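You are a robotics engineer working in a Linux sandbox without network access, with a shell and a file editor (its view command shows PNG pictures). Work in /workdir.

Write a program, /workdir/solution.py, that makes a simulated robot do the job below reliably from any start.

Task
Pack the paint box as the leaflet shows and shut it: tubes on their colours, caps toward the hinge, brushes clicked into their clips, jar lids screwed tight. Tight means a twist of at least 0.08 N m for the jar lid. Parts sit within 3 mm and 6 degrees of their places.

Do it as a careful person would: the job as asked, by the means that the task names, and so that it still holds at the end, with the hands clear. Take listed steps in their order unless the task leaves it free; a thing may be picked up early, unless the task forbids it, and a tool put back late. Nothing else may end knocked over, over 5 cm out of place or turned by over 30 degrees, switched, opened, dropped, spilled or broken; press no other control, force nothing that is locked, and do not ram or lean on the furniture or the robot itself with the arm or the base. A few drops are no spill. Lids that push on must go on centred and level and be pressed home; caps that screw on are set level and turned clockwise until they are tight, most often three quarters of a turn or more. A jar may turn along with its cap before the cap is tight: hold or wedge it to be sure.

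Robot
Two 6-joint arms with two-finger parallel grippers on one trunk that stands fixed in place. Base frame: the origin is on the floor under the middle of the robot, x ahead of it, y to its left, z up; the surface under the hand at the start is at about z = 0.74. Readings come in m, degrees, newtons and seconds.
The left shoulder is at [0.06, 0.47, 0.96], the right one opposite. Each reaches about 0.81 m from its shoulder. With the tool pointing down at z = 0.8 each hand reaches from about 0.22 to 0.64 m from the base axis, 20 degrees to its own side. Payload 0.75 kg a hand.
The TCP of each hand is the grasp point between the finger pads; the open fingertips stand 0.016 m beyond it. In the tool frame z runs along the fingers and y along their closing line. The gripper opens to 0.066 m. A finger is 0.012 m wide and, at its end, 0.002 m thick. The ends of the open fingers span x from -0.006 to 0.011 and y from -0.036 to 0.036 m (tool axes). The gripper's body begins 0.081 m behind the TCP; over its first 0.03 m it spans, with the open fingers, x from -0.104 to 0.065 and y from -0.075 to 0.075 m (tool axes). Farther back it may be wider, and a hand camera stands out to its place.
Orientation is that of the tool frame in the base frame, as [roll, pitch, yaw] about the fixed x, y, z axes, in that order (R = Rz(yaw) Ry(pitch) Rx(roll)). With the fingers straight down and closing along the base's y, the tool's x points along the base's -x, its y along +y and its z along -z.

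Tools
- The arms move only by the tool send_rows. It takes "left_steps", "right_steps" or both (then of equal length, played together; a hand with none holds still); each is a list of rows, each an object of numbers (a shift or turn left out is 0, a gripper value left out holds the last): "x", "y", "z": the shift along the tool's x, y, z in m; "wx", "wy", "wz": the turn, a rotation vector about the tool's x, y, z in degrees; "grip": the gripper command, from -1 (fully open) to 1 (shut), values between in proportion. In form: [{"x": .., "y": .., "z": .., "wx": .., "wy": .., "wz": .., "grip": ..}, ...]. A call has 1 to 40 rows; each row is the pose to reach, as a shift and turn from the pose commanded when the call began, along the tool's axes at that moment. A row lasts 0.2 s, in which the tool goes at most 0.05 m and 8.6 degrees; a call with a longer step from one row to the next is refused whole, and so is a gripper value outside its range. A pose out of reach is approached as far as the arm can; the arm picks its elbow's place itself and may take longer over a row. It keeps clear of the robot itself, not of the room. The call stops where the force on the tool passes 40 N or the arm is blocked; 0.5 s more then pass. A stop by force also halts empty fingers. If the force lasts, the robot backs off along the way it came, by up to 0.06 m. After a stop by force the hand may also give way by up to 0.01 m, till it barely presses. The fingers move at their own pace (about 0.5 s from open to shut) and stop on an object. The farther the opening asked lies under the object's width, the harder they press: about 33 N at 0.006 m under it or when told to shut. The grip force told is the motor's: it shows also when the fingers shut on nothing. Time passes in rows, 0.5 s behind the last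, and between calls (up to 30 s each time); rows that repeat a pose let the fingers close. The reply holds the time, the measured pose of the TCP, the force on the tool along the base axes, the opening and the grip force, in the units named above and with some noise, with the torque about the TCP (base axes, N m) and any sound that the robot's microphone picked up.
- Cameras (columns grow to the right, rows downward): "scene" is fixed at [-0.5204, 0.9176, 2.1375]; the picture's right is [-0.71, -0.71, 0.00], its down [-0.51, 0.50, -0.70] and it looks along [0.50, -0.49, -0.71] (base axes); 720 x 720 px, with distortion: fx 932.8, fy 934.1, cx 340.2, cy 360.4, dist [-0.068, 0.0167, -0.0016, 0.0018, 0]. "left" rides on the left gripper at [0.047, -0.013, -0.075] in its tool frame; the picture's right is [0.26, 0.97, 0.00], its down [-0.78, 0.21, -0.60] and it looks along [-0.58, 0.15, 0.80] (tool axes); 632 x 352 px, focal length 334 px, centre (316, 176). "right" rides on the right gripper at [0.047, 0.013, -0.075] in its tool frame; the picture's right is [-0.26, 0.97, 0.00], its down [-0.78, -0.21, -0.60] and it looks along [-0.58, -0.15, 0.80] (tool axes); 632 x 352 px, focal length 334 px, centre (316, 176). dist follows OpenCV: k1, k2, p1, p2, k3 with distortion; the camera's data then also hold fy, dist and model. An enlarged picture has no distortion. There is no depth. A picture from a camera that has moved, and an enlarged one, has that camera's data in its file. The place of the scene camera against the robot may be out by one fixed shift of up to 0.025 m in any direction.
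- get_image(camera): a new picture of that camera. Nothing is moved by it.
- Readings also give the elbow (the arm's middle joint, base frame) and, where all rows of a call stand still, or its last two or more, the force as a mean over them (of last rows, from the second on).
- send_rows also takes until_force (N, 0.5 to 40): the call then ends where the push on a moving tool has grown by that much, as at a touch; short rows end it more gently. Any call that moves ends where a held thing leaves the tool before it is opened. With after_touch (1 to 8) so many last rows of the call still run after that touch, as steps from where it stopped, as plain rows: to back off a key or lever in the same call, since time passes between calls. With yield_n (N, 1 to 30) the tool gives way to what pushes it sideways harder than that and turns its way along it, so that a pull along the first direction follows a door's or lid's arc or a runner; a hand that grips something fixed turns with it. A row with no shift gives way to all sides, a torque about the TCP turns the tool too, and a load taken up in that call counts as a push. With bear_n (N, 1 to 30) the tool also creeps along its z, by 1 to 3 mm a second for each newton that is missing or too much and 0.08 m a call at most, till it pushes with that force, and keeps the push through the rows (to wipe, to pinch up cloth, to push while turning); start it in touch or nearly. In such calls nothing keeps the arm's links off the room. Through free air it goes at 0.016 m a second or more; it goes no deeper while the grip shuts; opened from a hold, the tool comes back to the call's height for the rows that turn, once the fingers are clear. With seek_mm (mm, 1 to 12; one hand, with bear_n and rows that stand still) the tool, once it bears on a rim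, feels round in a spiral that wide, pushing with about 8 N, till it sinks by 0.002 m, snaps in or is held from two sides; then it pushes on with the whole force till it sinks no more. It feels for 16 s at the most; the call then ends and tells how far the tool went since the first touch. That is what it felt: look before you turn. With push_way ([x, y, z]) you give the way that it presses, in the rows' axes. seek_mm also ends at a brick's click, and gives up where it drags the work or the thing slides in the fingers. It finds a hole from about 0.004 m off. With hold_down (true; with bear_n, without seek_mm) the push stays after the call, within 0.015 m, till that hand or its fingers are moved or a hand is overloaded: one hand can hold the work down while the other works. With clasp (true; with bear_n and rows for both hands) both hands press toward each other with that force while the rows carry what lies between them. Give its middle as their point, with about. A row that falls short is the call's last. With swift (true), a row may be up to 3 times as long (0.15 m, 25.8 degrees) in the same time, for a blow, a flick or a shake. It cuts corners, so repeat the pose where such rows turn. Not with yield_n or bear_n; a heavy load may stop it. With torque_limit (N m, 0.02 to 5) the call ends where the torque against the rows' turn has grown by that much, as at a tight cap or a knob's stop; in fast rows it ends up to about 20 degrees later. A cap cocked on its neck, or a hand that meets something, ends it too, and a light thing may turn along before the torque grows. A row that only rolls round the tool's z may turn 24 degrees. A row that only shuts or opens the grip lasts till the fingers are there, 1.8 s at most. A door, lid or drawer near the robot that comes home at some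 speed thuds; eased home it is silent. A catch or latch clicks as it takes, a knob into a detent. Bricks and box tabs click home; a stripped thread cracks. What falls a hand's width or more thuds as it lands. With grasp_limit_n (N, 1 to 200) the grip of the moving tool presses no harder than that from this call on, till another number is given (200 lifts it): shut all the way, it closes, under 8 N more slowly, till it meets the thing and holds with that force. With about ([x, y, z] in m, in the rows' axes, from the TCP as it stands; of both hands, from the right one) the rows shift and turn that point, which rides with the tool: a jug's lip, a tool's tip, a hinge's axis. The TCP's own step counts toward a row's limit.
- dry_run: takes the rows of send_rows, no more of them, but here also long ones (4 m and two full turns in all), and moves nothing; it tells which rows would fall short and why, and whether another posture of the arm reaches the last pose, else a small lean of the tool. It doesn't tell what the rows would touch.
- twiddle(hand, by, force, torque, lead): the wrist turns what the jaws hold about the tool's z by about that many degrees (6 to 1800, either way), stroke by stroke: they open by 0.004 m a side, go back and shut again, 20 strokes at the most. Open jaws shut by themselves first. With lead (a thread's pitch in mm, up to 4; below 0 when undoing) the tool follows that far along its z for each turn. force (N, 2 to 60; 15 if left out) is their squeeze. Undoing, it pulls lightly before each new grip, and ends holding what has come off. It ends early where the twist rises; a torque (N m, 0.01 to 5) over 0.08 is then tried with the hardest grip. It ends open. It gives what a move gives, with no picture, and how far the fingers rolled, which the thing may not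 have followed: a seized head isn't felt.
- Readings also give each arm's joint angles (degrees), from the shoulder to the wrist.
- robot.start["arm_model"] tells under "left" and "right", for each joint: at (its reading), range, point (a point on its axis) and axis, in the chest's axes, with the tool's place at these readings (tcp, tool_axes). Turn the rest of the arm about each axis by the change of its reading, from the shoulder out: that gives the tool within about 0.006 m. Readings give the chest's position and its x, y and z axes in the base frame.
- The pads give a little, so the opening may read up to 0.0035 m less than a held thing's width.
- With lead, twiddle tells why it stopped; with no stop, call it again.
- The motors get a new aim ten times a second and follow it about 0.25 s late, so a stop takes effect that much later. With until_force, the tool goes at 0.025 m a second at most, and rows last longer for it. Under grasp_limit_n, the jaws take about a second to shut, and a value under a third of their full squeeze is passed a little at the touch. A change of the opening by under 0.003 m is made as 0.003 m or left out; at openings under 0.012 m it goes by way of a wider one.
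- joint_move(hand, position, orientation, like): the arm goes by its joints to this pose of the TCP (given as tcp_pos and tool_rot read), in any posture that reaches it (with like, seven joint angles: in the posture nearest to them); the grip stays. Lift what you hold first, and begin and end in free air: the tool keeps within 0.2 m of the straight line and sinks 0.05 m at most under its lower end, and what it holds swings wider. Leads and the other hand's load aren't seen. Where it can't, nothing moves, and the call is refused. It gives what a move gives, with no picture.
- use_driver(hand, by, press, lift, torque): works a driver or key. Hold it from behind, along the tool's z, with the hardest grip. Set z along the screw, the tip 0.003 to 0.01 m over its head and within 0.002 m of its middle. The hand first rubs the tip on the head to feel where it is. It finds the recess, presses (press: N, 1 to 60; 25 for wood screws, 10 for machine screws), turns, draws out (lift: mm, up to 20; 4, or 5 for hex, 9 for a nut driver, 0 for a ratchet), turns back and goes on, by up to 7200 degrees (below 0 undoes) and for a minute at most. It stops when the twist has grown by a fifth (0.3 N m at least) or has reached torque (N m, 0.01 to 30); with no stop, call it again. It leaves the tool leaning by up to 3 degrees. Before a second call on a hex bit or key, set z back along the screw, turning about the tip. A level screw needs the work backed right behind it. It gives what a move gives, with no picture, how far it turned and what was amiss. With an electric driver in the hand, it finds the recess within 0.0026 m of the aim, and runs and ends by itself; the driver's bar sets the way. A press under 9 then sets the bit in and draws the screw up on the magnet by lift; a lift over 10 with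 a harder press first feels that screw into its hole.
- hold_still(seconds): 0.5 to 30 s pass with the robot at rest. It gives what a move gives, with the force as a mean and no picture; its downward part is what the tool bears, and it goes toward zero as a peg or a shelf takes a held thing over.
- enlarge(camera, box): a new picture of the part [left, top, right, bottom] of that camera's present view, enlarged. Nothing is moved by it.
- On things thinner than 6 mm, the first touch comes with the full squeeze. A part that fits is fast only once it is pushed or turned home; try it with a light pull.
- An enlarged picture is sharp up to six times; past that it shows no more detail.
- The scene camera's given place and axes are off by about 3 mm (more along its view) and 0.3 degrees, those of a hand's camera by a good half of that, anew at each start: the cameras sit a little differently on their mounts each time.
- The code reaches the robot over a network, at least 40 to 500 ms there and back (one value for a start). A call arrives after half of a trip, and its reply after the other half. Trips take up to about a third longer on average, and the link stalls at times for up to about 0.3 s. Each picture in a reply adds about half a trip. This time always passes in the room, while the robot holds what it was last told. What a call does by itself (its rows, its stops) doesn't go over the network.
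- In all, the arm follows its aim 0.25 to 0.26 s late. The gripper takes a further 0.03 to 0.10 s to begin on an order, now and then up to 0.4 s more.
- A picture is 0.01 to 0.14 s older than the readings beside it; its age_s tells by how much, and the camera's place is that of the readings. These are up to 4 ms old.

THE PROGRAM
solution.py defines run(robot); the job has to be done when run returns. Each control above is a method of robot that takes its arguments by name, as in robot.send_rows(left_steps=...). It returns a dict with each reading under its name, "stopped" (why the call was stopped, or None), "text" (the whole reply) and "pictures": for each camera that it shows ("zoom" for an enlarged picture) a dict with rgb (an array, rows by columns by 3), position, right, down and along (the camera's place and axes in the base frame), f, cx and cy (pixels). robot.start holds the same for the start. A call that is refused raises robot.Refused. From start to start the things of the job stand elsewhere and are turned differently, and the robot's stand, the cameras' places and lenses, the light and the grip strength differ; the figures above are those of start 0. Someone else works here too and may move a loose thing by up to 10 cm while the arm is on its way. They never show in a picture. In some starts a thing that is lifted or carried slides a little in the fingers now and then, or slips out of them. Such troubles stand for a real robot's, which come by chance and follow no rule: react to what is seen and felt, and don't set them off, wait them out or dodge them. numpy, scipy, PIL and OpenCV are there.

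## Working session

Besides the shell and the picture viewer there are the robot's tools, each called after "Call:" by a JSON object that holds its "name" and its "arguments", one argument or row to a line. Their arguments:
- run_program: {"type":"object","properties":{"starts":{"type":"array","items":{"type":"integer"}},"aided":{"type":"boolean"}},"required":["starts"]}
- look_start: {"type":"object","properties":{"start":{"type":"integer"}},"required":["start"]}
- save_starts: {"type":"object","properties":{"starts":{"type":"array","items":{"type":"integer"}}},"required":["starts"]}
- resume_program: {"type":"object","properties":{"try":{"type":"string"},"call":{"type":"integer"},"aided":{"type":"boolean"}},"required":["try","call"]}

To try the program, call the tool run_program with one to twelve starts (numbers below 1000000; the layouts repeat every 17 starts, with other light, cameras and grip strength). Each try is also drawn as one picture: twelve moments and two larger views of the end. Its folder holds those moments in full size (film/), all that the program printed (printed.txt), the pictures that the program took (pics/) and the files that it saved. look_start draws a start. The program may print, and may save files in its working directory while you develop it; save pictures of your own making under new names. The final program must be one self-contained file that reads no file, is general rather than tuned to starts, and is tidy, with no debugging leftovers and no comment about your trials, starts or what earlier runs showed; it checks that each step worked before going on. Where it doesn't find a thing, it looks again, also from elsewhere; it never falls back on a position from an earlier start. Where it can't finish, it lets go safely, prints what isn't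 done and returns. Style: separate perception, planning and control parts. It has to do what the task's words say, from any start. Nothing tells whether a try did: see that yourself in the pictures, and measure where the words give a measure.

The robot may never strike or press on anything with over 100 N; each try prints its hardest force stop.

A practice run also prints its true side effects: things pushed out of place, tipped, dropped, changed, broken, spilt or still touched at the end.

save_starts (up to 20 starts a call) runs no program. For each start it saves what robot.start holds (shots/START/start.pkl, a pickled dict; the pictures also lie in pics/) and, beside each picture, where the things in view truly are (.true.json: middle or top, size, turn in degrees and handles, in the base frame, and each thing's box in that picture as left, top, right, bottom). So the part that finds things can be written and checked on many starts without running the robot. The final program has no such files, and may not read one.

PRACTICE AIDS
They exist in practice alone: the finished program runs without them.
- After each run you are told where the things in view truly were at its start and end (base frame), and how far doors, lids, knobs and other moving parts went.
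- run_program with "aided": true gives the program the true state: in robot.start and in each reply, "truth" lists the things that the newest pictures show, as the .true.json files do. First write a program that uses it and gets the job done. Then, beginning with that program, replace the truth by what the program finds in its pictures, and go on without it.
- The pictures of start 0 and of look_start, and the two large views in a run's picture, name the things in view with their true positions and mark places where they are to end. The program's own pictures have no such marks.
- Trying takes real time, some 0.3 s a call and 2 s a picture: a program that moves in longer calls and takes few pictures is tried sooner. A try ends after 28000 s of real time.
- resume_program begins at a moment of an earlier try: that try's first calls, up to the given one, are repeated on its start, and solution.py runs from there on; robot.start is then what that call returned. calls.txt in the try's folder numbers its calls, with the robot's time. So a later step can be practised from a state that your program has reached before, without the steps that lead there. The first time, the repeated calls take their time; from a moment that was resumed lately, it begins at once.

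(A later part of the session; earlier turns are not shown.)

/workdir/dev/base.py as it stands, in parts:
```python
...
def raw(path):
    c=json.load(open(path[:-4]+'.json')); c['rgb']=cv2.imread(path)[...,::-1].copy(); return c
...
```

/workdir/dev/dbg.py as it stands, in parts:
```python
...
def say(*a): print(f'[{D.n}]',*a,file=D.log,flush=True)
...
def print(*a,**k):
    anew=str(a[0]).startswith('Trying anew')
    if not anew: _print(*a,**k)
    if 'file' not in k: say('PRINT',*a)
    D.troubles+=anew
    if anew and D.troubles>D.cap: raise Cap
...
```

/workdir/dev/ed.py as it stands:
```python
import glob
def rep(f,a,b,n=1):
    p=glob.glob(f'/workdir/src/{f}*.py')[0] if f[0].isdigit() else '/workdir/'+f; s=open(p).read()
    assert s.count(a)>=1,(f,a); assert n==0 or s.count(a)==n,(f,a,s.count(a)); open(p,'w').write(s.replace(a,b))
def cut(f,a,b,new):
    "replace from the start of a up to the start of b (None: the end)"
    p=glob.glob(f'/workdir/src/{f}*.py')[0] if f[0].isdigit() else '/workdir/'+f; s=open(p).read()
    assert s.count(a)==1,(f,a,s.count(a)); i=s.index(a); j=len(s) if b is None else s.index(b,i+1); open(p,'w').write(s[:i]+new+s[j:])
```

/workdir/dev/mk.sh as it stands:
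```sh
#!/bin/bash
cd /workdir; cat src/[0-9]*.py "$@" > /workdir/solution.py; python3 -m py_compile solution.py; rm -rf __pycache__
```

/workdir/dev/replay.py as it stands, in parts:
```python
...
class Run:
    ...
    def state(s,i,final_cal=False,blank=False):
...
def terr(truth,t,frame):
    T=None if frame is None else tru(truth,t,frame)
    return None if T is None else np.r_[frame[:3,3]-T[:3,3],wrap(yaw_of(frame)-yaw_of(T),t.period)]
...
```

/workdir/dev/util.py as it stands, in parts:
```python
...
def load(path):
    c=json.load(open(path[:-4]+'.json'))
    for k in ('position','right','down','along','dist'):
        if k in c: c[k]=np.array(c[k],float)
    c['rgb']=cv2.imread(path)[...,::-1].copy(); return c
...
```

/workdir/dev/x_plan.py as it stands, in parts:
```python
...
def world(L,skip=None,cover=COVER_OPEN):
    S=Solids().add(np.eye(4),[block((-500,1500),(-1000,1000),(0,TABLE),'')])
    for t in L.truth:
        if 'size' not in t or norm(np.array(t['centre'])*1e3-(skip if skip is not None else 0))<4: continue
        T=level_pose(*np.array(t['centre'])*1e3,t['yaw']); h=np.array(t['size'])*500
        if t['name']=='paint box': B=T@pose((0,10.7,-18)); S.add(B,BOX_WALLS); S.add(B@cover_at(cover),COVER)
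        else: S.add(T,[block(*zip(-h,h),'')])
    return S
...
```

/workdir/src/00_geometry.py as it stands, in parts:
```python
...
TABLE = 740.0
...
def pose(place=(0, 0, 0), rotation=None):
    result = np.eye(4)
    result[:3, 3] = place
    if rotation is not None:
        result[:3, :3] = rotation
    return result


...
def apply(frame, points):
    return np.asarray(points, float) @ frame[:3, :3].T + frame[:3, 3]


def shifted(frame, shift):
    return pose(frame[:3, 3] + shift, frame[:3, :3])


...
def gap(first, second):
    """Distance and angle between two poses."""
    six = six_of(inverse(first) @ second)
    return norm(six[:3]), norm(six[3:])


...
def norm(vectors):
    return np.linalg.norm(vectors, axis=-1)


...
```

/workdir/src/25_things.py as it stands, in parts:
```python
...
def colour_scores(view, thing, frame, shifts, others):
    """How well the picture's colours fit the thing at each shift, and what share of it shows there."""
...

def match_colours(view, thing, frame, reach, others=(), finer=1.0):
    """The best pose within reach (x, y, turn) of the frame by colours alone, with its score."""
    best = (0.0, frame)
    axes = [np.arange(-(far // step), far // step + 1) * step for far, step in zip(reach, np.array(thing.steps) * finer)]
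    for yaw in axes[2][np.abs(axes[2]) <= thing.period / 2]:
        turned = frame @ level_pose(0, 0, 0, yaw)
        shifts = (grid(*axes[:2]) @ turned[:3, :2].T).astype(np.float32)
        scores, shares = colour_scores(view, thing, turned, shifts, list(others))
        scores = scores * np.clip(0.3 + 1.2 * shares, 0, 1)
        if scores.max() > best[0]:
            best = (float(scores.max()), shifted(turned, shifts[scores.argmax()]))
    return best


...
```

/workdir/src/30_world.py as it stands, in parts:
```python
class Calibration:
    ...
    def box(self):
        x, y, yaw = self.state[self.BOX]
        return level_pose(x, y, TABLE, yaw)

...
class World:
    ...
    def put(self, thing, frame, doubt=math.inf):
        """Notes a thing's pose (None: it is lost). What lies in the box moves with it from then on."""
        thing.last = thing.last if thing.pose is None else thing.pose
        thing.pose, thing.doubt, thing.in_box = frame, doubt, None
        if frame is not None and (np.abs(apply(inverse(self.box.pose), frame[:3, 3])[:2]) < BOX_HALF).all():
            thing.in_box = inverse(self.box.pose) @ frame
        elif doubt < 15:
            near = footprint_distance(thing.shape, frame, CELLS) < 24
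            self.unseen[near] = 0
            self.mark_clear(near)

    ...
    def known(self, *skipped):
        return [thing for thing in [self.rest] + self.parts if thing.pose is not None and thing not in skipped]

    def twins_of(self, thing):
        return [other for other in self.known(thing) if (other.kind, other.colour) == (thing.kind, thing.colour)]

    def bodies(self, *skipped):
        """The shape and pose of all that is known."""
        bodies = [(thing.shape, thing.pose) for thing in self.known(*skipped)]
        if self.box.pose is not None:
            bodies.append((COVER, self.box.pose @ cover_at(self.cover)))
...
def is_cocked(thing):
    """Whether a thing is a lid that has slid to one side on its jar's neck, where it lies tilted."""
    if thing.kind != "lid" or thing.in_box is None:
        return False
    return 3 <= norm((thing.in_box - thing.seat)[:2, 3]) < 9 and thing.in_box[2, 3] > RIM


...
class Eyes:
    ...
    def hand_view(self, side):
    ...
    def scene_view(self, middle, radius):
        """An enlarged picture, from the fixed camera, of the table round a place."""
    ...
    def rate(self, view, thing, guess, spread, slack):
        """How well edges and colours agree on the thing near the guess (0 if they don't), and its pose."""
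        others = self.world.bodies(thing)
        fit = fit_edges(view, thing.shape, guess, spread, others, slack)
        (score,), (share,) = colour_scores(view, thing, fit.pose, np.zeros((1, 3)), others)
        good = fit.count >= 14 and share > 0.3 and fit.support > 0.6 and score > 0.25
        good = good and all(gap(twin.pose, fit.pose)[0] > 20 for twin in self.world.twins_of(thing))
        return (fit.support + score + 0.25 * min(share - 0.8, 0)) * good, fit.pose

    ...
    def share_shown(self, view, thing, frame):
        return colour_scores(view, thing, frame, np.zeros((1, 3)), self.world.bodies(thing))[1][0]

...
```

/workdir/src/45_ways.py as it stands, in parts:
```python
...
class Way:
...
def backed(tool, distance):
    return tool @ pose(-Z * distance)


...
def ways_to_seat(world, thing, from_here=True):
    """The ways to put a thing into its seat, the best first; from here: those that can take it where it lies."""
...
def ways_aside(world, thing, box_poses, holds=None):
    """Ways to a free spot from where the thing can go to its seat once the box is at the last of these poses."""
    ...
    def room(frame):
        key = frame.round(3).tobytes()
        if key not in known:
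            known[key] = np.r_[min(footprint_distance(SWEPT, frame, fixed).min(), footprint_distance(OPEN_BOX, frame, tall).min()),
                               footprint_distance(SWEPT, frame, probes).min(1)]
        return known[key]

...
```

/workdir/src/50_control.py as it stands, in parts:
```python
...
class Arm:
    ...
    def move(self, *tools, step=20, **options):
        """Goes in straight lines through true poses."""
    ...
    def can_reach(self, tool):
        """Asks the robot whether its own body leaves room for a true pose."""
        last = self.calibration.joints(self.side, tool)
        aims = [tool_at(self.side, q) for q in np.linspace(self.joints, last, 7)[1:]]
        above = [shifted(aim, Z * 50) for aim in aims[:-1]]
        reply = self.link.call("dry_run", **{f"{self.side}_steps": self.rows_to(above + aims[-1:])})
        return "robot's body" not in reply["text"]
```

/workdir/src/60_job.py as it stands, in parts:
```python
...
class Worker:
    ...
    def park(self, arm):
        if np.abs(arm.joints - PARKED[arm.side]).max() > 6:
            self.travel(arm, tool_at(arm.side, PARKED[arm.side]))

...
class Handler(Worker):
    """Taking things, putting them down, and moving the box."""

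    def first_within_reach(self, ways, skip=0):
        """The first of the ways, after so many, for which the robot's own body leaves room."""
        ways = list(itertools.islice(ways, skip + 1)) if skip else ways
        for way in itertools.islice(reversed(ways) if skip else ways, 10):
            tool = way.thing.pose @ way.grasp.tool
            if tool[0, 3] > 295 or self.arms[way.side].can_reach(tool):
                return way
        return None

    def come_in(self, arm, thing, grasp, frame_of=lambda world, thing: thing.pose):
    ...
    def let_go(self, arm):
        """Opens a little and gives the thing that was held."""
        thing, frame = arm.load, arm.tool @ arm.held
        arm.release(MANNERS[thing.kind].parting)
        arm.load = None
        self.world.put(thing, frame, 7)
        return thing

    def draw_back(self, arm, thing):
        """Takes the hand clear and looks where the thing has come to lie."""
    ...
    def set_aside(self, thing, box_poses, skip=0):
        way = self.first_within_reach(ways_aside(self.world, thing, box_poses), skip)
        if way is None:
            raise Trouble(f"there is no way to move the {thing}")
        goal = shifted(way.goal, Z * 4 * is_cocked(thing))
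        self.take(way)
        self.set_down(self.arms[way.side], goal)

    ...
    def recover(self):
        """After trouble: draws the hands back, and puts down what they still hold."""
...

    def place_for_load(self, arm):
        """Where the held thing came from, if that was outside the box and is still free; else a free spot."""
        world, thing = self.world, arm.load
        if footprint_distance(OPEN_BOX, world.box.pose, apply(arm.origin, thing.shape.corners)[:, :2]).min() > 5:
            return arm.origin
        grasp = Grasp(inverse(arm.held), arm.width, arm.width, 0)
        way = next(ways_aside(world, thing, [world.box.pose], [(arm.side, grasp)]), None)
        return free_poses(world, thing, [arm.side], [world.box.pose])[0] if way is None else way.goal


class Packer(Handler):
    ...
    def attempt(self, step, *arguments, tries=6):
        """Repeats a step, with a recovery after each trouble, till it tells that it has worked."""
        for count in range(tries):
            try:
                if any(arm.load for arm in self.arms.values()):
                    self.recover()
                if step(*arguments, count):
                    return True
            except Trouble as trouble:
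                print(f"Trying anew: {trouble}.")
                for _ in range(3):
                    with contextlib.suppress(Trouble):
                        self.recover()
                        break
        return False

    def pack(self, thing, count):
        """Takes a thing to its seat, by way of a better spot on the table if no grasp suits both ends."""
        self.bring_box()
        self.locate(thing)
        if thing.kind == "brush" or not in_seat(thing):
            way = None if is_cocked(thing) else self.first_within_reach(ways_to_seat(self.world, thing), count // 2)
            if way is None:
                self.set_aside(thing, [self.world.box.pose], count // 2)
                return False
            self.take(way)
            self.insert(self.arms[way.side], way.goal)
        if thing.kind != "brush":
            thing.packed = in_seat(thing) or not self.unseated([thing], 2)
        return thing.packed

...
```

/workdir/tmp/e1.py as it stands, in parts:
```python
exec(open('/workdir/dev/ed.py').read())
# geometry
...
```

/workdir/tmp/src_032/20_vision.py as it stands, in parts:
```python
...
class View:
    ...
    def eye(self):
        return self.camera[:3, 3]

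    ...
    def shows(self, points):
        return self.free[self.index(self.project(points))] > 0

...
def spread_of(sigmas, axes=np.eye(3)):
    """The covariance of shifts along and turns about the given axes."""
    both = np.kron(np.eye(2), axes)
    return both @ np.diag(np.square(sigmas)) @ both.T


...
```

```bash
cd /workdir && cat src/20_vision.py; cat dev/t22.py
```

```text
# ======================================================================================
# Perception: pictures, and fitting shapes to them
# ======================================================================================

PALETTE = np.array(list(COLOURS.values()), float)
COLOUR = {name: index for index, name in enumerate(COLOURS)}
MOUNT = {side: pose((47.1, -12.4 * s, -75.2), turn(Z * (90 - 14.84 * s)) @ turn(X * -36.62))
         for side, s in zip(SIDES, (1, -1))}


def tint_of(rgb):
    """Two numbers for the hue and strength of a colour, and one for its brightness."""
    return np.log(rgb + 14.0) @ np.array([[0.707, 0.408, 0.333], [-0.707, 0.408, 0.333], [0, -0.816, 0.333]], rgb.dtype)


def cast_into(eye, rays, bodies):
    """Depth, colour, normal and body (-1: the table) that each ray meets first; bodies are (shape, pose)."""
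    depth = np.minimum((TABLE - eye[2]) / np.minimum(rays[:, 2], -1e-6), 1e5)
    colour, body, normal = np.full(len(rays), COLOUR["table"]), np.full(len(rays), -1), np.tile(Z, (len(rays), 1))
    for index, (shape, frame) in enumerate(bodies):
        near = np.flatnonzero(norm(np.cross(rays, frame[:3, 3] - eye)) < shape.radius)
        if len(near):
            far, paint, facing = shape.cast(apply(inverse(frame), eye), rays[near] @ frame[:3, :3])
            hit = far < depth[near]
            depth[near[hit]], colour[near[hit]], body[near[hit]] = far[hit], paint[hit], index
            normal[near[hit]] = facing[hit] @ frame[:3, :3].T
    return depth, colour, normal, body


def shaded(colour, normal):
    return PALETTE[colour] * (0.66 + 0.34 * np.clip(normal[:, 2:], 0, 1))


class View:
    """A picture with its camera's pose and a mask of the pixels that the robot doesn't hide."""

    def __init__(self, picture, camera):
        self.rgb = np.asarray(picture["rgb"], np.float32)
        self.camera, self.focal = camera, float(picture["f"])
        self.centre = np.array([picture["cx"], picture["cy"]], float) - 0.5
        self.size = np.array(self.rgb.shape[1::-1])
        self.free = np.zeros(self.rgb.shape[:2], np.uint8)
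        self.free[3:-3, 3:-3] = 1
        self.gain, self.odds = np.ones(3, np.float32), None
        self.side = self.tool = self.box = None

    @property
    def eye(self):
        return self.camera[:3, 3]

    def project(self, points):
        local = (points - self.eye) @ self.camera[:3, :3]
        return local[..., :2] / np.maximum(local[..., 2:], 3.0) * self.focal + self.centre

    def rays(self, pixels):
        return unit(np.c_[(pixels - self.centre) / self.focal, np.ones(len(pixels))] @ self.camera[:3, :3].T)

    def on_level(self, pixels, height):
        rays = self.rays(pixels)
        return self.eye + rays * ((height - self.eye[2]) / np.minimum(rays[:, 2:], -1e-3))

    def index(self, pixels):
        """Row and column of each pixel; those outside land on the masked border."""
        whole = np.clip(pixels + 0.5, 0, self.size - 1).astype(np.intp)
        return whole[..., 1], whole[..., 0]

    def shows(self, points):
        return self.free[self.index(self.project(points))] > 0

    def hide_fingers(self, tool, opening):
        for points, s in itertools.product((FINGER_LINES.reshape(-1, 3), FINGER_ROOT), (1, -1)):
            if points is not FINGER_ROOT:
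                points = np.r_[points, [(19, 5, -36), (-21, 24, -40)]]
            pixels = self.project(apply(tool, (points + Y * opening / 2) * (1, s, 1)))
            outline = cv2.convexHull(pixels.astype(np.int32))
            cv2.fillConvexPoly(self.free, outline, 0)
            cv2.polylines(self.free, [outline], True, 0, 7)

    def hide_balls(self, balls):
        depth = (balls[:, :3] - self.eye) @ self.camera[:3, 2]
        for pixel, radius, far in zip(self.project(balls[:, :3]), balls[:, 3], depth):
            if far > 60:
                cv2.circle(self.free, tuple(map(int, pixel)), int((radius + 12) * self.focal / far), 0, -1)

    def balance(self, world):
        """Takes out exposure and colour cast by the table and the wood in view."""
        pixels = grid(*(np.linspace(8, size - 8, 26) for size in self.size))
        pixels = pixels[self.free[self.index(pixels)] > 0]
        rays = self.rays(pixels)
        depth, colour, normal, _ = cast_into(self.eye, rays, world.bodies())
        known = world.on_table(self.eye + rays * depth[:, None]) & (colour <= COLOUR["floor"])
        if known.sum() >= 12:
            ratios = np.log(shaded(colour, normal) / (self.rgb[self.index(pixels)] + 1))[known]
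            brightness = ratios.mean(1, keepdims=True)
            cast = np.clip(np.median(ratios - brightness, axis=0), -0.25, 0.25)
            self.gain = np.exp(np.median(brightness) + cast).astype(np.float32)

    def likeness(self):
        """For each pixel and colour of the palette, how well they agree (0 to 1)."""
        if self.odds is None:
            tints = tint_of(cv2.GaussianBlur(self.rgb, (0, 0), 0.8) * self.gain)
            misfit = np.empty((len(PALETTE),) + self.free.shape, np.float32)
            for index, tint in enumerate(tint_of(PALETTE)):
                strength = norm(tint[:2])
                hue = unit(tint[:2] + 1e-6)
                axes = np.array([[*hue, 0], [-hue[1], hue[0], 0], [0, 0, 1]])
                spread = (0.08 + 0.17 * strength, 0.07 + 0.08 * strength, 0.45)
                misfit[index] = (((tints - tint.astype(np.float32)) @ (axes.T / spread).astype(np.float32)) ** 2).sum(2)
            self.odds = np.exp(-0.25 * (misfit - np.minimum(misfit.min(0), 8)))
        return self.odds


@dataclass
class Outline:
    """Points on the edges of a shape that should show, in its own frame, and what to expect across them."""
    points: np.ndarray
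    across: np.ndarray
    contrast: np.ndarray


def outline_of(view, shape, frame, others):
    start, end, first, second = shape.edges.transpose(1, 0, 2)
    sight = apply(inverse(frame), view.eye) - start
    front, back = (sight * first).sum(1) > 0, (sight * second).sum(1) > 0
    useful = (front != back) | (front & ((first * second).sum(1) < 0.5))
    start, end = start[useful], end[useful]
    marks = np.r_[0, np.cumsum(norm(end - start))]
    spacing = max(4 * norm(frame[:3, 3] - view.eye) / view.focal, marks[-1] / 5000)
    along = np.arange(spacing / 2, marks[-1], spacing)
    edge = np.searchsorted(marks, along) - 1
    tangent = unit(end - start)[edge]
    points = start[edge] + tangent * (along - marks[edge])[:, None]
    shown = np.flatnonzero(view.shows(apply(frame, points)))
    shown = shown[::len(shown) // 1500 + 1]
    points, tangent = points[shown], tangent[shown]

    bodies = [(shape, frame)] + others
    sight = apply(frame, points) - view.eye
    pixels = view.project(apply(frame, points))
    run = view.project(apply(frame, points + 0.1 * tangent)) - pixels
    across = unit(run[:, ::-1] * (-1, 1))
    seen = cast_into(view.eye, unit(sight), bodies)[0] > norm(sight) - 1.0
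    points, pixels, across = points[seen], pixels[seen], across[seen]
    sides = [cast_into(view.eye, view.rays(pixels + s * 1.2 * across), bodies) for s in (-1, 1)]
    before, after = (shaded(colour, normal) for _, colour, normal, _ in sides)
    contrast, grey = after - before, unit(after + before)
    telling = contrast - 0.65 * grey * (contrast * grey).sum(1, keepdims=True)
    good = ((norm(contrast) > 48) | (norm(telling) > 30)) & ((sides[0][3] == 0) | (sides[1][3] == 0))
    good &= (sides[0][1] != sides[1][1]) | (sides[0][1] == COLOUR["wood"])
    for _, colour, _, _ in sides:
        good &= ~np.isin(colour, (COLOUR["print"], COLOUR["brass"], COLOUR["brown"]))
    hue = (tint_of(after) - tint_of(before))[:, :2]
    hue = unit(hue) * (norm(hue) > 0.2)[:, None]
    return Outline(points[good], across[good], np.c_[unit(telling), hue][good])


def edge_profiles(view, pixels, across, contrast, reach):
    """The strength of the expected edge at each half pixel across it, by its contrast in colour or, where a
    shadow upsets that, in hue alone. The robot's pixels count as none."""
    offsets = np.arange(-reach - 1.5, reach + 1.6, 0.5)
    line = pixels[:, None] + across[:, None] * offsets[:, None]
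    side = (across[:, ::-1] * (-1, 1))[:, None]
    colours = sum(cv2.remap(view.rgb, (line + s * side).astype(np.float32), None, cv2.INTER_LINEAR,
                            borderMode=cv2.BORDER_REPLICATE) for s in (-1.2, 0, 1.2)) * view.gain / 3
    colours = np.concatenate([colours, 55 * tint_of(colours)[..., :2]], axis=2)
    slope = 2 * ndimage.gaussian_filter1d(colours, 1.6, axis=1, order=1, mode="nearest")
    matches = []
    for part, least in ((slice(0, 3), 0.45), (slice(3, 5), 0.8)):
        matching = (slope[..., part] * contrast[:, None, part]).sum(2)
        matches.append(matching * np.clip(matching / (norm(slope[..., part]) + 1e-6) / least, 0, 1))
    return offsets, np.maximum(*matches) * view.free[view.index(line)]


def strongest(offsets, profiles, reach):
    """Where each profile has its best peak, near ones preferred, and how strong that is."""
    inner = profiles[:, 1:-1]
    peaks = (inner >= profiles[:, :-2]) & (inner > profiles[:, 2:])
    worth = np.sqrt(np.maximum(inner, 0)) * peaks * np.exp(-0.5 * (offsets[1:-1] / reach) ** 2)
    rows, best = np.arange(len(profiles)), worth.argmax(1) + 1
    before, peak, after = (profiles[rows, best + step] for step in (-1, 0, 1))
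    finer = 0.25 * (before - after) / np.minimum(before - 2 * peak + after, -1e-6)
    return offsets[best] + np.clip(finer, -0.3, 0.3), peak * (worth.max(1) > 0)


def edge_rates(view, frame, points, across):
    """How many pixels each edge point goes across its edge for a unit of each of the six motions."""
    local = apply(inverse(view.camera) @ frame, points)
    push = np.c_[across, -(across * local[:, :2]).sum(1) / local[:, 2]] * view.focal / local[:, 2:]
    push = push @ view.camera[:3, :3].T @ frame[:3, :3]
    return np.c_[push, np.radians(np.cross(points, push))]


def firm_rates(view, frame, outline):
    """The edge rates, but an edge that runs almost along x or y tells nothing of the place along that axis."""
    rates = edge_rates(view, frame, outline.points, outline.across)
    rates[:, :2] *= np.abs(rates[:, :2]) > 0.13 * norm(rates[:, :3])[:, None]
    return rates


@dataclass
class Fit:
    """A pose found in a picture, the share and number of edge points that support it, and its covariance."""
    pose: np.ndarray
    support: float = 0.0
    count: int = 0
    spread: np.ndarray = None


def best_shift(view, frame, outline, slack):
    """The shift along x and y and the turn about z, within the slack, that best lines the edges up."""
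    rates = firm_rates(view, frame, outline)[:, [0, 1, 5]]
    typical = np.percentile(np.abs(rates), 97, axis=0) + 1e-6
    tries = grid(*(np.linspace(-far, far, 2 * int(min(far * rate / 1.5, most)) + 1) * (far * rate >= 1.5)
                   for far, rate, most in zip(slack, typical, (12, 12, 5))))
    pick = slice(None, None, len(rates) // 300 + 1)
    moves = tries @ rates[pick].T
    reach = min(math.ceil(np.abs(moves).max()), 70)
    pixels = view.project(apply(frame, outline.points[pick]))
    offsets, profiles = edge_profiles(view, pixels, outline.across[pick], outline.contrast[pick], reach)
    worth = ndimage.gaussian_filter1d(ndimage.maximum_filter1d(np.tanh(profiles / 12), 3, axis=1), 2, axis=1)
    columns = np.clip(np.round((moves - offsets[0]) * 2).astype(int), 0, len(offsets) - 1)
    scores = worth[np.arange(len(worth)), columns].mean(1) - 0.02 * ((tries / (np.array(slack) + 1e-6)) ** 2).sum(1)
    x, y, yaw = tries[scores.argmax()]
    return frame @ level_pose(x, y, 0, yaw)


def spread_of(sigmas, axes=np.eye(3)):
    """The covariance of shifts along and turns about the given axes."""
    both = np.kron(np.eye(2), axes)
    return both @ np.diag(np.square(sigmas)) @ both.T


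def fit_edges(view, shape, guess, spread, others=(), slack=None):
    """Fits a shape's edges. The spread is the covariance of the guess, in the shape's own axes."""
    frame, others, prior = guess, list(others), np.linalg.inv(spread)
    outline = outline_of(view, shape, frame, others)
    if slack is not None and len(outline.points) >= 8:
        frame = best_shift(view, frame, outline, slack)
    for reach, afresh in ((7, slack is not None), (4, False), (3, True), (2, False)):
        if afresh:
            outline = outline_of(view, shape, frame, others)
        if len(outline.points) < 8:
            return Fit(guess)
        pixels = view.project(apply(frame, outline.points))
        offsets, strength = strongest(*edge_profiles(view, pixels, outline.across, outline.contrast, reach), reach)
        found = pixels + outline.across * offsets[:, None]
        trust = np.clip((strength - 2) / 6, 0, 1) * min(1.0, 150 / len(pixels)) / 1.5
        for _ in range(4):
            miss = ((found - view.project(apply(frame, outline.points))) * outline.across).sum(1)
            rates = firm_rates(view, frame, outline)
            weighted = rates.T * trust / (1 + (miss / (0.35 * reach)) ** 2)
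            weight = weighted @ rates
            frame = frame @ motion(np.linalg.solve(weight + prior, weighted @ miss - prior @ six_of(inverse(guess) @ frame)))
    return Fit(frame, float(np.mean((np.abs(miss) < 1.6) & (strength > 3))), len(miss), np.linalg.inv(weight + prior))


def fit_mount(picture, side, opening):
    """The pose of a hand's camera in the tool frame, from the outlines of its fingers, and the share that agree."""
    view = View(picture, MOUNT[side])
    points, ways = [], []
    for s, ((start, end), span) in itertools.product((1, -1), zip(FINGER_LINES, ((0.06, 0.42), (0.05, 0.7), (0.25, 0.75)))):
        shares = np.linspace(*span, 20 if span[0] < 0.2 else 8)[:, None]
        points.append((start + shares * (end - start) + Y * opening / 2) * (1, s, 1))
        run = np.diff(view.project(points[-1][[0, -1]]), axis=0)[0]
        way = unit(run[::-1] * (-1, 1))
        inside = view.project(np.array([0, s * (opening / 2 + 7), -8]))
        ways.append(np.tile(way * np.sign(way @ (view.project(points[-1][0]) - inside)), (len(shares), 1)))
    points, ways, frame = np.concatenate(points), np.concatenate(ways), np.eye(4)
    view.rgb = np.minimum(view.rgb, 130)
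    for reach in (24, 16, 9, 5, 3):
        pixels = view.project(apply(frame, points))
        offsets, profiles = edge_profiles(view, pixels, ways, np.tile((0.577, 0.577, 0.577, 0, 0), (len(points), 1)), reach)
        behind = view.rgb[view.index(pixels[:, None] + ways[:, None] * (offsets[:, None] - 4))].mean(2)
        offsets, strength = strongest(offsets, profiles * (behind < 85), reach)
        found = pixels + ways * offsets[:, None]
        for _ in range(5):
            miss = ((found - view.project(apply(frame, points))) * ways).sum(1)
            rates = edge_rates(view, frame, points, ways)[:, :3]
            weighted = rates.T * (strength > 4) / (1 + (miss / (0.2 * reach)) ** 2)
            frame = shifted(frame, np.linalg.solve(weighted @ rates + 0.3 * np.eye(3), weighted @ miss - 0.3 * frame[:3, 3]))
    return inverse(frame) @ MOUNT[side], float(np.mean((np.abs(miss) < 0.8) & (strength > 4)))
# seek() of all parts in the survey views of runs
exec(open('/workdir/dev/replay.py').read())
for name in sys.argv[1:]:
    nm,a,b=name.split(':'); R=Run(nm+'*'); W=None
    for i,sn in enumerate(R.snaps):
        if sn['file'] is None or not int(a)<=sn['n']<=int(b): continue
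        sn,w,e=R.state(i,blank=True); e.link.pic=raw(sn['file'])
        if W: 
            for t,o in zip([w.rest]+w.parts,[W.rest]+W.parts): t.pose,t.doubt=o.pose,o.doubt
        v=e.hand_view(sn['cam']) if sn['cam']!='scene' else e.scene_view((470,0),430)
        before=[t.pose for t in w.parts]; t0=time.process_time(); e.take_stock(v); W=w
        print(nm,sn['n'],sn['cam'],'%.1fs'%(time.process_time()-t0),*[f"{t}:{t.doubt:.0f}:{'?' if (x:=terr(sn['truth'],t,t.pose)) is None else round(norm(x[:2]))}" for t,p in zip(w.parts,before) if t.pose is not None and t.pose is not p],'| missing',*[str(t) for t in w.parts if t.pose is None])
```

```bash
cd /workdir && cat dev/replay.py && cat > dev/t23.py <<'EOF'
# own colour score against the best rival's, at true poses
exec(open('/workdir/dev/replay.py').read())
for name in sys.argv[1:]:
    nm,a,b,st=name.split(':'); R=Run(nm+'*'); out=[]
    for i,sn in list(enumerate(R.snaps))[::int(st)]:
        if sn['file'] is None or not int(a)<=sn['n']<=int(b): continue
        sn,w,e=R.state(i); e.link.pic=raw(sn['file'])
        if w.box.pose is None: continue
        v=e.hand_view(sn['cam']) if sn['cam']!='scene' else e.scene_view((470,0),430)
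        for t in w.tubes+w.brushes:
            if t.pose is None or t.doubt>30 or not v.shows(t.pose[None,:3,3])[0]: continue
            r,f=e.rate(v,t,t.pose,spread_of((8,8,.5,.3,.3,8)),(4,4,5))
            if r<1.15: continue
            o=w.bodies(t); z=np.zeros((1,3)); s=colour_scores(v,t,f,z,o)[0][0]
            rv=max((colour_scores(v,x,f,z,o)[0][0],x.colour) for x in w.parts if x.kind==t.kind and x is not t)
            x=terr(sn['truth'],t,f)
            out.append((s-rv[0],sn['n'],sn['cam'],str(t),round(s,2),rv[1],round(rv[0],2),None if x is None else round(norm(x[:2]))))
    out.sort(); print(nm,len(out)); [print('  ',*o[1:]) for o in out[:6]]
EOF
time python3 dev/t23.py 033_start5:0:120:1 033_start11:0:900:6 033_start3:0:600:6 033_start6:0:100:1
```

```text
exec(open('/workdir/dev/base.py').read())
use('10','20','25','30','40','45','50','60')
class FakeLink(Link):
    def __init__(s): pass
    def picture(s,c): return s.pic
    def enlarged(s,c,b): return s.pic
class Run:
    def __init__(s,name):
        s.dir=glob.glob(f'/workdir/runs/{name}')[0]; s.snaps=pickle.load(open(s.dir+'/snaps.pkl','rb'))
        files=sorted(f for f in glob.glob(s.dir+'/pics/*.png') if not os.path.basename(f).startswith('000'))
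        files.sort(key=lambda f:int(os.path.basename(f).split('_')[0]))
        pos=[json.load(open(f[:-4]+'.json'))['position'] for f in files]; k=0
        for sn in s.snaps:
            j=k
            while j<len(files) and norm(np.array(pos[j])-sn['pos'])>2e-4: j+=1
            sn['file']=files[j] if j<len(files) else None
            if j<len(files): k=j+1
    def index(s,n): return [i for i,x in enumerate(s.snaps) if x['n']==n][0]
    def state(s,i,final_cal=False,blank=False):
        sn=s.snaps[i]; link=FakeLink(); link.readings=sn['readings']; link.pic=raw(sn['file']); w=World()
        link.start={'pictures':{'scene':raw((glob.glob(s.dir+'/pics/000_scene.png')+['/workdir/start0/pics/000_scene.png'])[0])}}
        c=w.calibration; c.state,c.spread,c.mount=copy.deepcopy((s.snaps[-1] if final_cal else sn)['cal'])
        for t,(p,d,ib,pk,seat,*_) in zip([w.box,w.rest]+w.parts,sn['things']):
            if not blank or t is w.box: t.pose,t.doubt,t.in_box,t.packed=p,d,ib,pk
        if final_cal: w.put_box(c.box)
        w.cover=sn['cover']; w.edge=sn.get('edge',215); w.mark_clear(np.unpackbits(sn['clear'])[:w.clear.size].reshape(w.clear.shape)>0)
        e=Eyes(link,w); e.scene_shift=np.zeros(3) if sn.get('shift') is None else sn['shift']; return sn,w,e
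    def view(s,i,**k):
        sn,w,e=s.state(i,**k)
        return sn,w,e,(e.hand_view(sn['cam']) if sn['cam']!='scene' else e.scene_view((470,0),430))
def tname(t): return {'tube':t.colour+' paint tube','brush':t.colour+' paint brush','jar':'wax jar','tin':'tack tin','lid':'jar lid','box':'paint box','rest':'-'}[t.kind]
def tru(truth,t,frame=None):
    ts=[tpose(x) for x in truth if x['name']==tname(t)]
    if not ts: return None
    return ts[0] if frame is None else min(ts,key=lambda T:norm(T[:3,3]-frame[:3,3]))
def terr(truth,t,frame):
    T=None if frame is None else tru(truth,t,frame)
    return None if T is None else np.r_[frame[:3,3]-T[:3,3],wrap(yaw_of(frame)-yaw_of(T),t.period)]
def crop(v,im,k,T,r):
    u=(v.project(T[:3,3])+.5)*k; r=int(r*v.focal/norm(T[:3,3]-v.eye)*k); x,y=int(u[0]),int(u[1])
    im=cv2.copyMakeBorder(im,2000,2000,2000,2000,0); return im[2000+y-r:2000+y+r,2000+x-r:2000+x+r]
033_start5 111
   86 scene yellow tube 0.32 orange 0.77 354
   84 scene yellow tube 0.36 orange 0.78 354
   72 scene yellow tube 0.33 orange 0.75 354
   77 scene yellow tube 0.33 orange 0.74 354
   46 left yellow tube 0.4 orange 0.78 354
   40 left blue tube 0.57 white 0.11 3
033_start11 66
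   586 left yellow tube 0.47 orange 0.26 4
   507 left yellow tube 0.52 orange 0.27 4
   166 left orange tube 0.46 yellow 0.2 4
   625 right yellow tube 0.52 orange 0.25 5
   445 right yellow tube 0.48 orange 0.2 4
   187 left orange tube 0.43 white 0.15 4
033_start3 77
   247 left orange tube 0.45 yellow 0.15 3
   371 right orange tube 0.57 yellow 0.26 3
   307 left yellow tube 0.5 orange 0.17 2
   341 right orange tube 0.64 yellow 0.29 3
   208 scene orange tube 0.53 yellow 0.17 3
   398 right orange tube 0.51 yellow 0.15 3
033_start6 65
   69 scene yellow tube 0.68 orange 0.24 6
   54 scene yellow tube 0.68 orange 0.24 6
   63 scene yellow tube 0.68 orange 0.24 6
   66 scene yellow tube 0.68 orange 0.24 6
   57 scene yellow tube 0.68 orange 0.24 6
   60 scene yellow tube 0.68 orange 0.24 6
real	1m16.374s
user	1m14.885s
sys	0m3.927s
```

```bash
cd /workdir && grep -n "robot's body" runs/03[1-3]*/log.txt | cut -c1-260 | head; grep -n "take yellow" runs/033_start5/log.txt | head -3; python3 dev/sum.py 033_start5 1500
```

```text
runs/031_start12/log.txt:170:[234]    ! send_rows ["left hand out of reach, approached as far as the arm can: row 5 (row 5: the arm would meet the robot's body; short by 0.011 m and 4.0 degrees)"]
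runs/031_start12/log.txt:175:[238]    ! dry_run ["left hand would fall short: row 6 (row 6: the arm would meet the robot's body; short by 0.048 m and 269.0 degrees; another posture of the arm reaches the last pose)"]
runs/033_start5/log.txt:121:[178]    ! send_rows ["left hand out of reach, approached as far as the arm can: row 2 (row 2: the arm would meet the robot's body; short by 0.006 m and 0.0 degrees)"]
101:[149]   take yellow tube left [571.8 385.8 749.3] tilt 0 [-9. 47. 75.  0. 58. -7.]
112:[163]   take yellow tube left [274.9 204.1 749.3] tilt 32 [-32.  27. 128. -56.  40.   2.]
130:[192]   take yellow tube left [467.6 340.7 749.3] tilt 0 [-19.  34. 101.   0.  45.  71.]
033_start5 ready t=118 | [51]survey orange tube,black brush | [51]aside white tube | [95]stopped in row 4 (left hand): the held thing left the tool; the commanded pose is now  | [95]!stopped in row 4 (left hand): the held thing left the tool; the commanded pose is now the measured one. | [119]drag [373.5 44. ] -89 | [155]!the yellow tube is not where it was. | [178]left hand out of reach, approached as far as the arm can: row 2 (row 2: the arm would  | [178]!a pose was out of reach. | [236]survey black brush | [270]stopped in row 8 (left hand): the held thing left the tool; the commanded pose is now  | [270]!stopped in row 8 (left hand): the held thing left the tool; the commanded pose is now the measured one. | [423]!the box has been moved. | [459]stopped in row 4 (right hand): the held thing left the tool; the commanded pose is now | [474]survey  | [522]!the tin is not where it was. | [533]!the tin is not where it was. | [573]x3 packed tin True (array([ 0. , 0.7, -0. , -0.1]), 0) true [-0.6 1.3 0. 0. ] tilt 0 | shut True | [839]The paint box is packed and shut. | [839]calls 839 pics 219 real 1668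 cpu 209 sim 1867.1 
```

```bash
cd /workdir && sed -n 96,135p runs/033_start5/log.txt | cut -c1-220; sed -n 160,176p runs/031_start12/log.txt | cut -c1-200
```

```text
[146]   released [ 0.6  1.4 -0.5 -1. ] tilt 0
[149]      boxfit left 0.98 568 [ 0.3  0.3 -0.5  0.2  0.1  0.1] err [-0.  -1.  -0.5 -0.4]
[149]      ok white tube sup 0.99 n 98 col 0.80 sh 0.49 [319.3 165.1 757.5] err [-0.7 -1.9  0.5  0.4] 0 2.162614709960735
[149]   packed white tube True (array([ 2.1, -0.2, -0. , -0.1]), 0) true [ 0.6  1.4 -0.5 -1. ] tilt 0
[149] ===== pack yellow tube 0 t=439 real=395
[149]   take yellow tube left [571.8 385.8 749.3] tilt 0 [-9. 47. 75.  0. 58. -7.]
[151]      ok yellow tube sup 0.96 n 225 col 0.42 sh 0.89 [572.8 384.5 749.4] err [298.8 178.5   0.4 -21.7] 0 -1.2117489344155006
[154]      settled [-0.4  0.6  0.2] 0.1
[155]      NO yellow tube sup 0.01 n 320 col 0.00 sh 0.88 [572.6 384.5 749.3] err [298.6 178.5   0.3 -21.5] -30 None
[155]      NO yellow tube sup 0.00 n 261 col 0.00 sh 0.74 [575.  367.2 749.3] err [301.  161.2   0.3 -11.7] -30 None
[155] PRINT Trying anew: the yellow tube is not where it was.
[155]   recover File "solution.py", line 2361, in pack     self.take(way)     ~~~~~~~~~^^^^^   File "solution.py", line 2613, in g     r=f(s,*a,**k)   File "solution.py", line 2198, in take     self.come_in(arm, thing, g
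[158]      boxfit None 0.95 658 [ 1.4 -0.3  1.   0.1  0.   0.1] err [-0.5 -2.2  1.  -0.4]
[158] ===== pack yellow tube 1 t=454 real=407
[160]      boxfit left 0.00 0 [0. 0. 0. 0. 0. 0.] err [-0.2 -0.8  0.  -0.5]
[162]      boxfit left 0.96 128 [ 1.1  1.2 -0.2  0.1 -0.1 -0. ] err [ 1.1 -1.9 -0.2 -0.5]
[163]   take yellow tube left [274.9 204.1 749.3] tilt 32 [-32.  27. 128. -56.  40.   2.]
[165]      ok yellow tube sup 0.99 n 211 col 0.85 sh 0.84 [274.7 204.4 749.3] err [ 0.7 -1.6  0.3  0.3] 0 -8.169687585684349
[168]      settled [ 1.  -0.1  0.4] 0.3
[169]      ok yellow tube sup 0.91 n 323 col 0.74 sh 0.90 [274.4 204.3 749.3] err [ 0.4 -1.7  0.3  0. ] 0 -5.45139629217962
[172]      settled [ 0.8  0.2 -0.3] 0.3
[173]      grip 0.0 -> 20.4
[176]      boxfit None 0.88 428 [-0.2 -0.2  1.4 -0.1  0.1  0.2] err [-0.2 -0.8  1.4 -0.3]
[177]      boxfit left 0.97 418 [ 0.9  0.1  0.2  0.1 -0.   0.2] err [ 0.  -1.9  0.2 -0.3]
[177]      held 0.87 366 [ 0.2  0.3  0.7 -0.1  0.1  0.9] est [-0.7 -0.3 42.7 -0.7] true [-1.4  0.3 43.5 -1. ] tilt 3
[178]    ! send_rows ["left hand out of reach, approached as far as the arm can: row 2 (row 2: the arm would meet the robot's body; short by 0.006 m and 0.0 degrees)"]
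[178] PRINT Trying anew: a pose was out of reach.
[178]   recover on.py", line 1951, in move     return self.follow(path, step=max(step, 25), **options)            ~~~~~~~~~~~^^^^^^^^^^^^^^^^^^^^^^^^^^^^^^^^^^^^^   File "solution.py", line 1935, in follow     reply = se
[182]      boxfit None 0.88 401 [ 0.1  0.2  1.3 -0.1  0.1  0.1] err [ 0.  -1.   1.3 -0.3]
[185]      held 0.91 394 [-0.2 -0.1  0.3 -0.1  0.1  0.2] est [-205.2  155.1   34.4  -91.2] true [-204.1  157.5   34.5  -92. ] tilt 4
[188]      grip 26.1 -> 25.9
[189]   released [-202.2  155.4   -7.5  -92. ] tilt 3
[192]      ok yellow tube sup 1.00 n 211 col 0.89 sh 0.82 [467.6 340.7 749.3] err [ 0.6 -1.3  0.3  0.2] 0 None
[192] ===== pack yellow tube 2 t=527 real=466
[192]   take yellow tube left [467.6 340.7 749.3] tilt 0 [-19.  34. 101.   0.  45.  71.]
[194]      ok yellow tube sup 0.95 n 175 col 0.72 sh 0.54 [466.6 339.7 749.2] err [-0.4 -2.3  0.2  0.2] 0 -8.09159364387541
[196]      settled [-0.2 -0.7  0.4] 0.3
[197]      ok yellow tube sup 0.96 n 220 col 0.76 sh 0.56 [466.8 339.7 749.2] err [-0.2 -2.3  0.2  0. ] 0 -2.6011599073843774
[200]      settled [ 2.1  2.  -0.1] 0.2
[201]      grip 0.0 -> 21.0
[214]   seek_in_box orange tube False 
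[219]      boxfit left 0.99 74 [ 0.7  1.   0.3  0.  -0.3  0.1] err [-0.5 -1.6  0.3  0.4]
[221]      boxfit left 1.00 22 [ 0.7 -0.3  0.2 -0.  -0.1  0.1] err [-1.8 -1.6  0.2  0.4]
[223]      boxfit left 0.79 267 [-0.6  0.6 -0.8  0.1  0.  -0. ] err [-0.9 -0.3 -0.8  0.3]
[225]      boxfit left 0.00 0 [0. 0. 0. 0. 0. 0.] err [-1.5 -0.9  0.   0.3]
[227]      boxfit left 0.91 218 [-0.5  0.4 -0.1  0.1  0.  -0. ] err [-1.2 -0.4 -0.1  0.3]
[229]      boxfit left 0.99 597 [ 0.1  0.3 -0.2 -0.1  0.  -0. ] err [-1.2 -1.  -0.2  0.3]
[231]      boxfit left 0.94 746 [ 0.3  0.6 -0.  -0.  -0.  -0. ] err [-0.9 -1.1 -0.   0.3]
[233]      boxfit left 0.98 593 [ 0.3  0.1 -0.3 -0.1 -0.  -0.2] err [-1.4 -1.2 -0.3  0.2]
[233]   surveyed edge 196.0 box [375.2  73.4] white tube:3 yellow tube:3 orange tube:inf red tube:12 purple tube:9 blue tube:6 green tube:12 red brush:12 blue brush:12 black brush:12 tin:12 jar:12 jar
[234]    ! send_rows ["left hand out of reach, approached as far as the arm can: row 5 (row 5: the arm would meet the robot's body; short by 0.011 m and 4.0 degrees)"]
[234] PRINT Trying anew: a pose was out of reach.
[234]   recover e, joints)) for joints in way], opening)     ~~~~~~~~~~^^^^^^^^^^^^^^^^^^^^^^^^^^^^^^^^^^^^^^^^^^^^^^^^^^^^^^^^^^^^^^^^^^^^^^^^^^^^^^^^^^^^^^^^^^^   File "solution.py", line 1858, in f
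[237]      boxfit None 0.88 608 [ 0.5  0.6  1.  -0.2 -0.2 -0. ] err [-0.9 -1.4  1.   0.3]
[237] ===== pack red tube 0 t=612 real=464
[238]    ! dry_run ["left hand would fall short: row 6 (row 6: the arm would meet the robot's body; short by 0.048 m and 269.0 degrees; another posture of the arm reaches the last pose)"]
[239]   take red tube left [273.5 344.6 749.3] tilt 8 [-38.  14. 143.  16.  28. 139.]
```

```bash
cd /workdir && cp -r src tmp/src_036 && cat > tmp/e.py <<'EOF'
exec(open('/workdir/dev/ed.py').read())
rep('30','''        thing.pose, thing.doubt, thing.in_box = frame, doubt, None
''','''        thing.pose, thing.doubt, thing.in_box = frame, doubt, None
        thing.packed &= frame is not None
''')
rep('30','''    def twins_of(self, thing):
        return [other for other in self.known(thing) if (other.kind, other.colour) == (thing.kind, thing.colour)]
''','''    def twins_of(self, thing):
        return [other for other in self.known(thing) if (other.kind, other.colour) == (thing.kind, thing.colour)]

    def cousins_of(self, thing):
        """The parts that differ from a thing only by their colour."""
        return [other for other in self.parts if other.kind == thing.kind and other.colour != thing.colour]
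''')
rep('30','''        (score,), (share,) = colour_scores(view, thing, fit.pose, np.zeros((1, 3)), others)
        good = fit.count >= 14 and share > 0.3 and fit.support > 0.6 and score > 0.25
        good = good and all(gap(twin.pose, fit.pose)[0] > 20 for twin in self.world.twins_of(thing))
''','''        score, share = colour_score(view, thing, fit.pose, others)
        good = (fit.count >= 14 and share > 0.3 and fit.support > 0.6 and score > 0.25
                and all(gap(twin.pose, fit.pose)[0] > 20 for twin in self.world.twins_of(thing))
                and all(colour_score(view, other, fit.pose, others)[0] < score for other in self.world.cousins_of(thing)))
''')
rep('30','''colour_scores(view, thing, frame, np.zeros((1, 3)), self.world.bodies(thing))[1][0]''','''colour_score(view, thing, frame, self.world.bodies(thing))[1]''')
rep('25','''def match_colours(''','''def colour_score(view, thing, frame, others):
    (score,), (share,) = colour_scores(view, thing, frame, np.zeros((1, 3)), others)
    return score, share


def match_colours(''')
rep('60','''    def first_within_reach(self, ways, skip=0):
        """The first of the ways, after so many, for which the robot's own body leaves room."""
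        ways = list(itertools.islice(ways, skip + 1)) if skip else ways
        for way in itertools.islice(reversed(ways) if skip else ways, 10):
            tool = way.thing.pose @ way.grasp.tool
            if tool[0, 3] > 295 or self.arms[way.side].can_reach(tool):
                return way
        return None
''','''    def first_within_reach(self, ways, frame, skip):
        """The first of the ways (to goals in that frame), after so many, for which the robot's body leaves room."""
        ways = list(itertools.islice(ways, skip + 1)) if skip else ways
        for way in itertools.islice(reversed(ways) if skip else ways, 10):
            tools = (way.thing.pose @ way.grasp.tool, frame @ way.goal @ way.grasp.tool)
            if all(self.arms[way.side].can_reach(tool) for tool in tools):
                return way
        return None
''')
rep('60','self.first_within_reach(ways_aside(self.world, thing, box_poses), skip)','self.first_within_reach(ways_aside(self.world, thing, box_poses), np.eye(4), skip)')
rep('60','''            way = None if is_cocked(thing) else self.first_within_reach(ways_to_seat(self.world, thing), count // 2)
''','''            ways = () if is_cocked(thing) else ways_to_seat(self.world, thing)
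            way = self.first_within_reach(ways, self.world.box.pose, count // 2)
''')
rep('50','''        """Asks the robot whether its own body leaves room for a true pose."""
''','''        """Whether the robot's own body leaves room for a true pose; if that is near it, the robot is asked."""
        if tool[0, 3] > 295 and backed(tool, 200)[0, 3] > 270:
            return True
''')
rep('60','''            except Trouble as trouble:
                print(f"Trying anew: {trouble}.")
''','''            except Exception as trouble:
                print(f"Trying anew: {trouble}.")
''')
rep('60','''        if any(arm.load for arm in self.arms.values()):
            with contextlib.suppress(Trouble):
                self.recover()
        for arm in self.arms.values():
            with contextlib.suppress(Trouble):
                self.park(arm)
''','''        if any(arm.load for arm in self.arms.values()):
            with contextlib.suppress(Trouble):
                self.recover()
        for arm in self.arms.values():
            with contextlib.suppress(Trouble):
                if arm.load is not None:
                    self.leave_load(arm)
                self.park(arm)
''')
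rep('60','''    def place_for_load(self, arm):''','''    def leave_load(self, arm):
        """Lowers the held thing on to whatever lies under it, and lets go."""
        height = apply(arm.tool @ arm.held, arm.load.shape.corners)[:, 2].min() - TABLE
        arm.move(shifted(arm.tool, -Z * height), step=10, free=False, expect_stop=True, until_force=12)
        self.draw_back(arm, self.let_go(arm))

    def place_for_load(self, arm):''')
rep('60','''                    with contextlib.suppress(Trouble):
                        self.recover()
                        break''','''                    with contextlib.suppress(Exception):
                        self.recover()
                        break''')
EOF
python3 tmp/e.py && cat >> dev/dbg.py <<'EOF'
_rec=Handler.recover
def _drec(s):
    try: return _rec(s)
    except Exception as e: say('PRINT recover failed',repr(e),traceback.format_exc(limit=-3).replace('\n',' ')[-300:]); raise
Handler.recover=_drec
EOF
cat dev/r0.py; dev/mk.sh dev/dbg.py dev/r0.py
```

```text
_run=run
def run(robot):
    if D.resume: Packer.begin=lambda s,c:True
    try: _run(robot)
    except Cap: print('CAPPED')
    finally: dsave()
```

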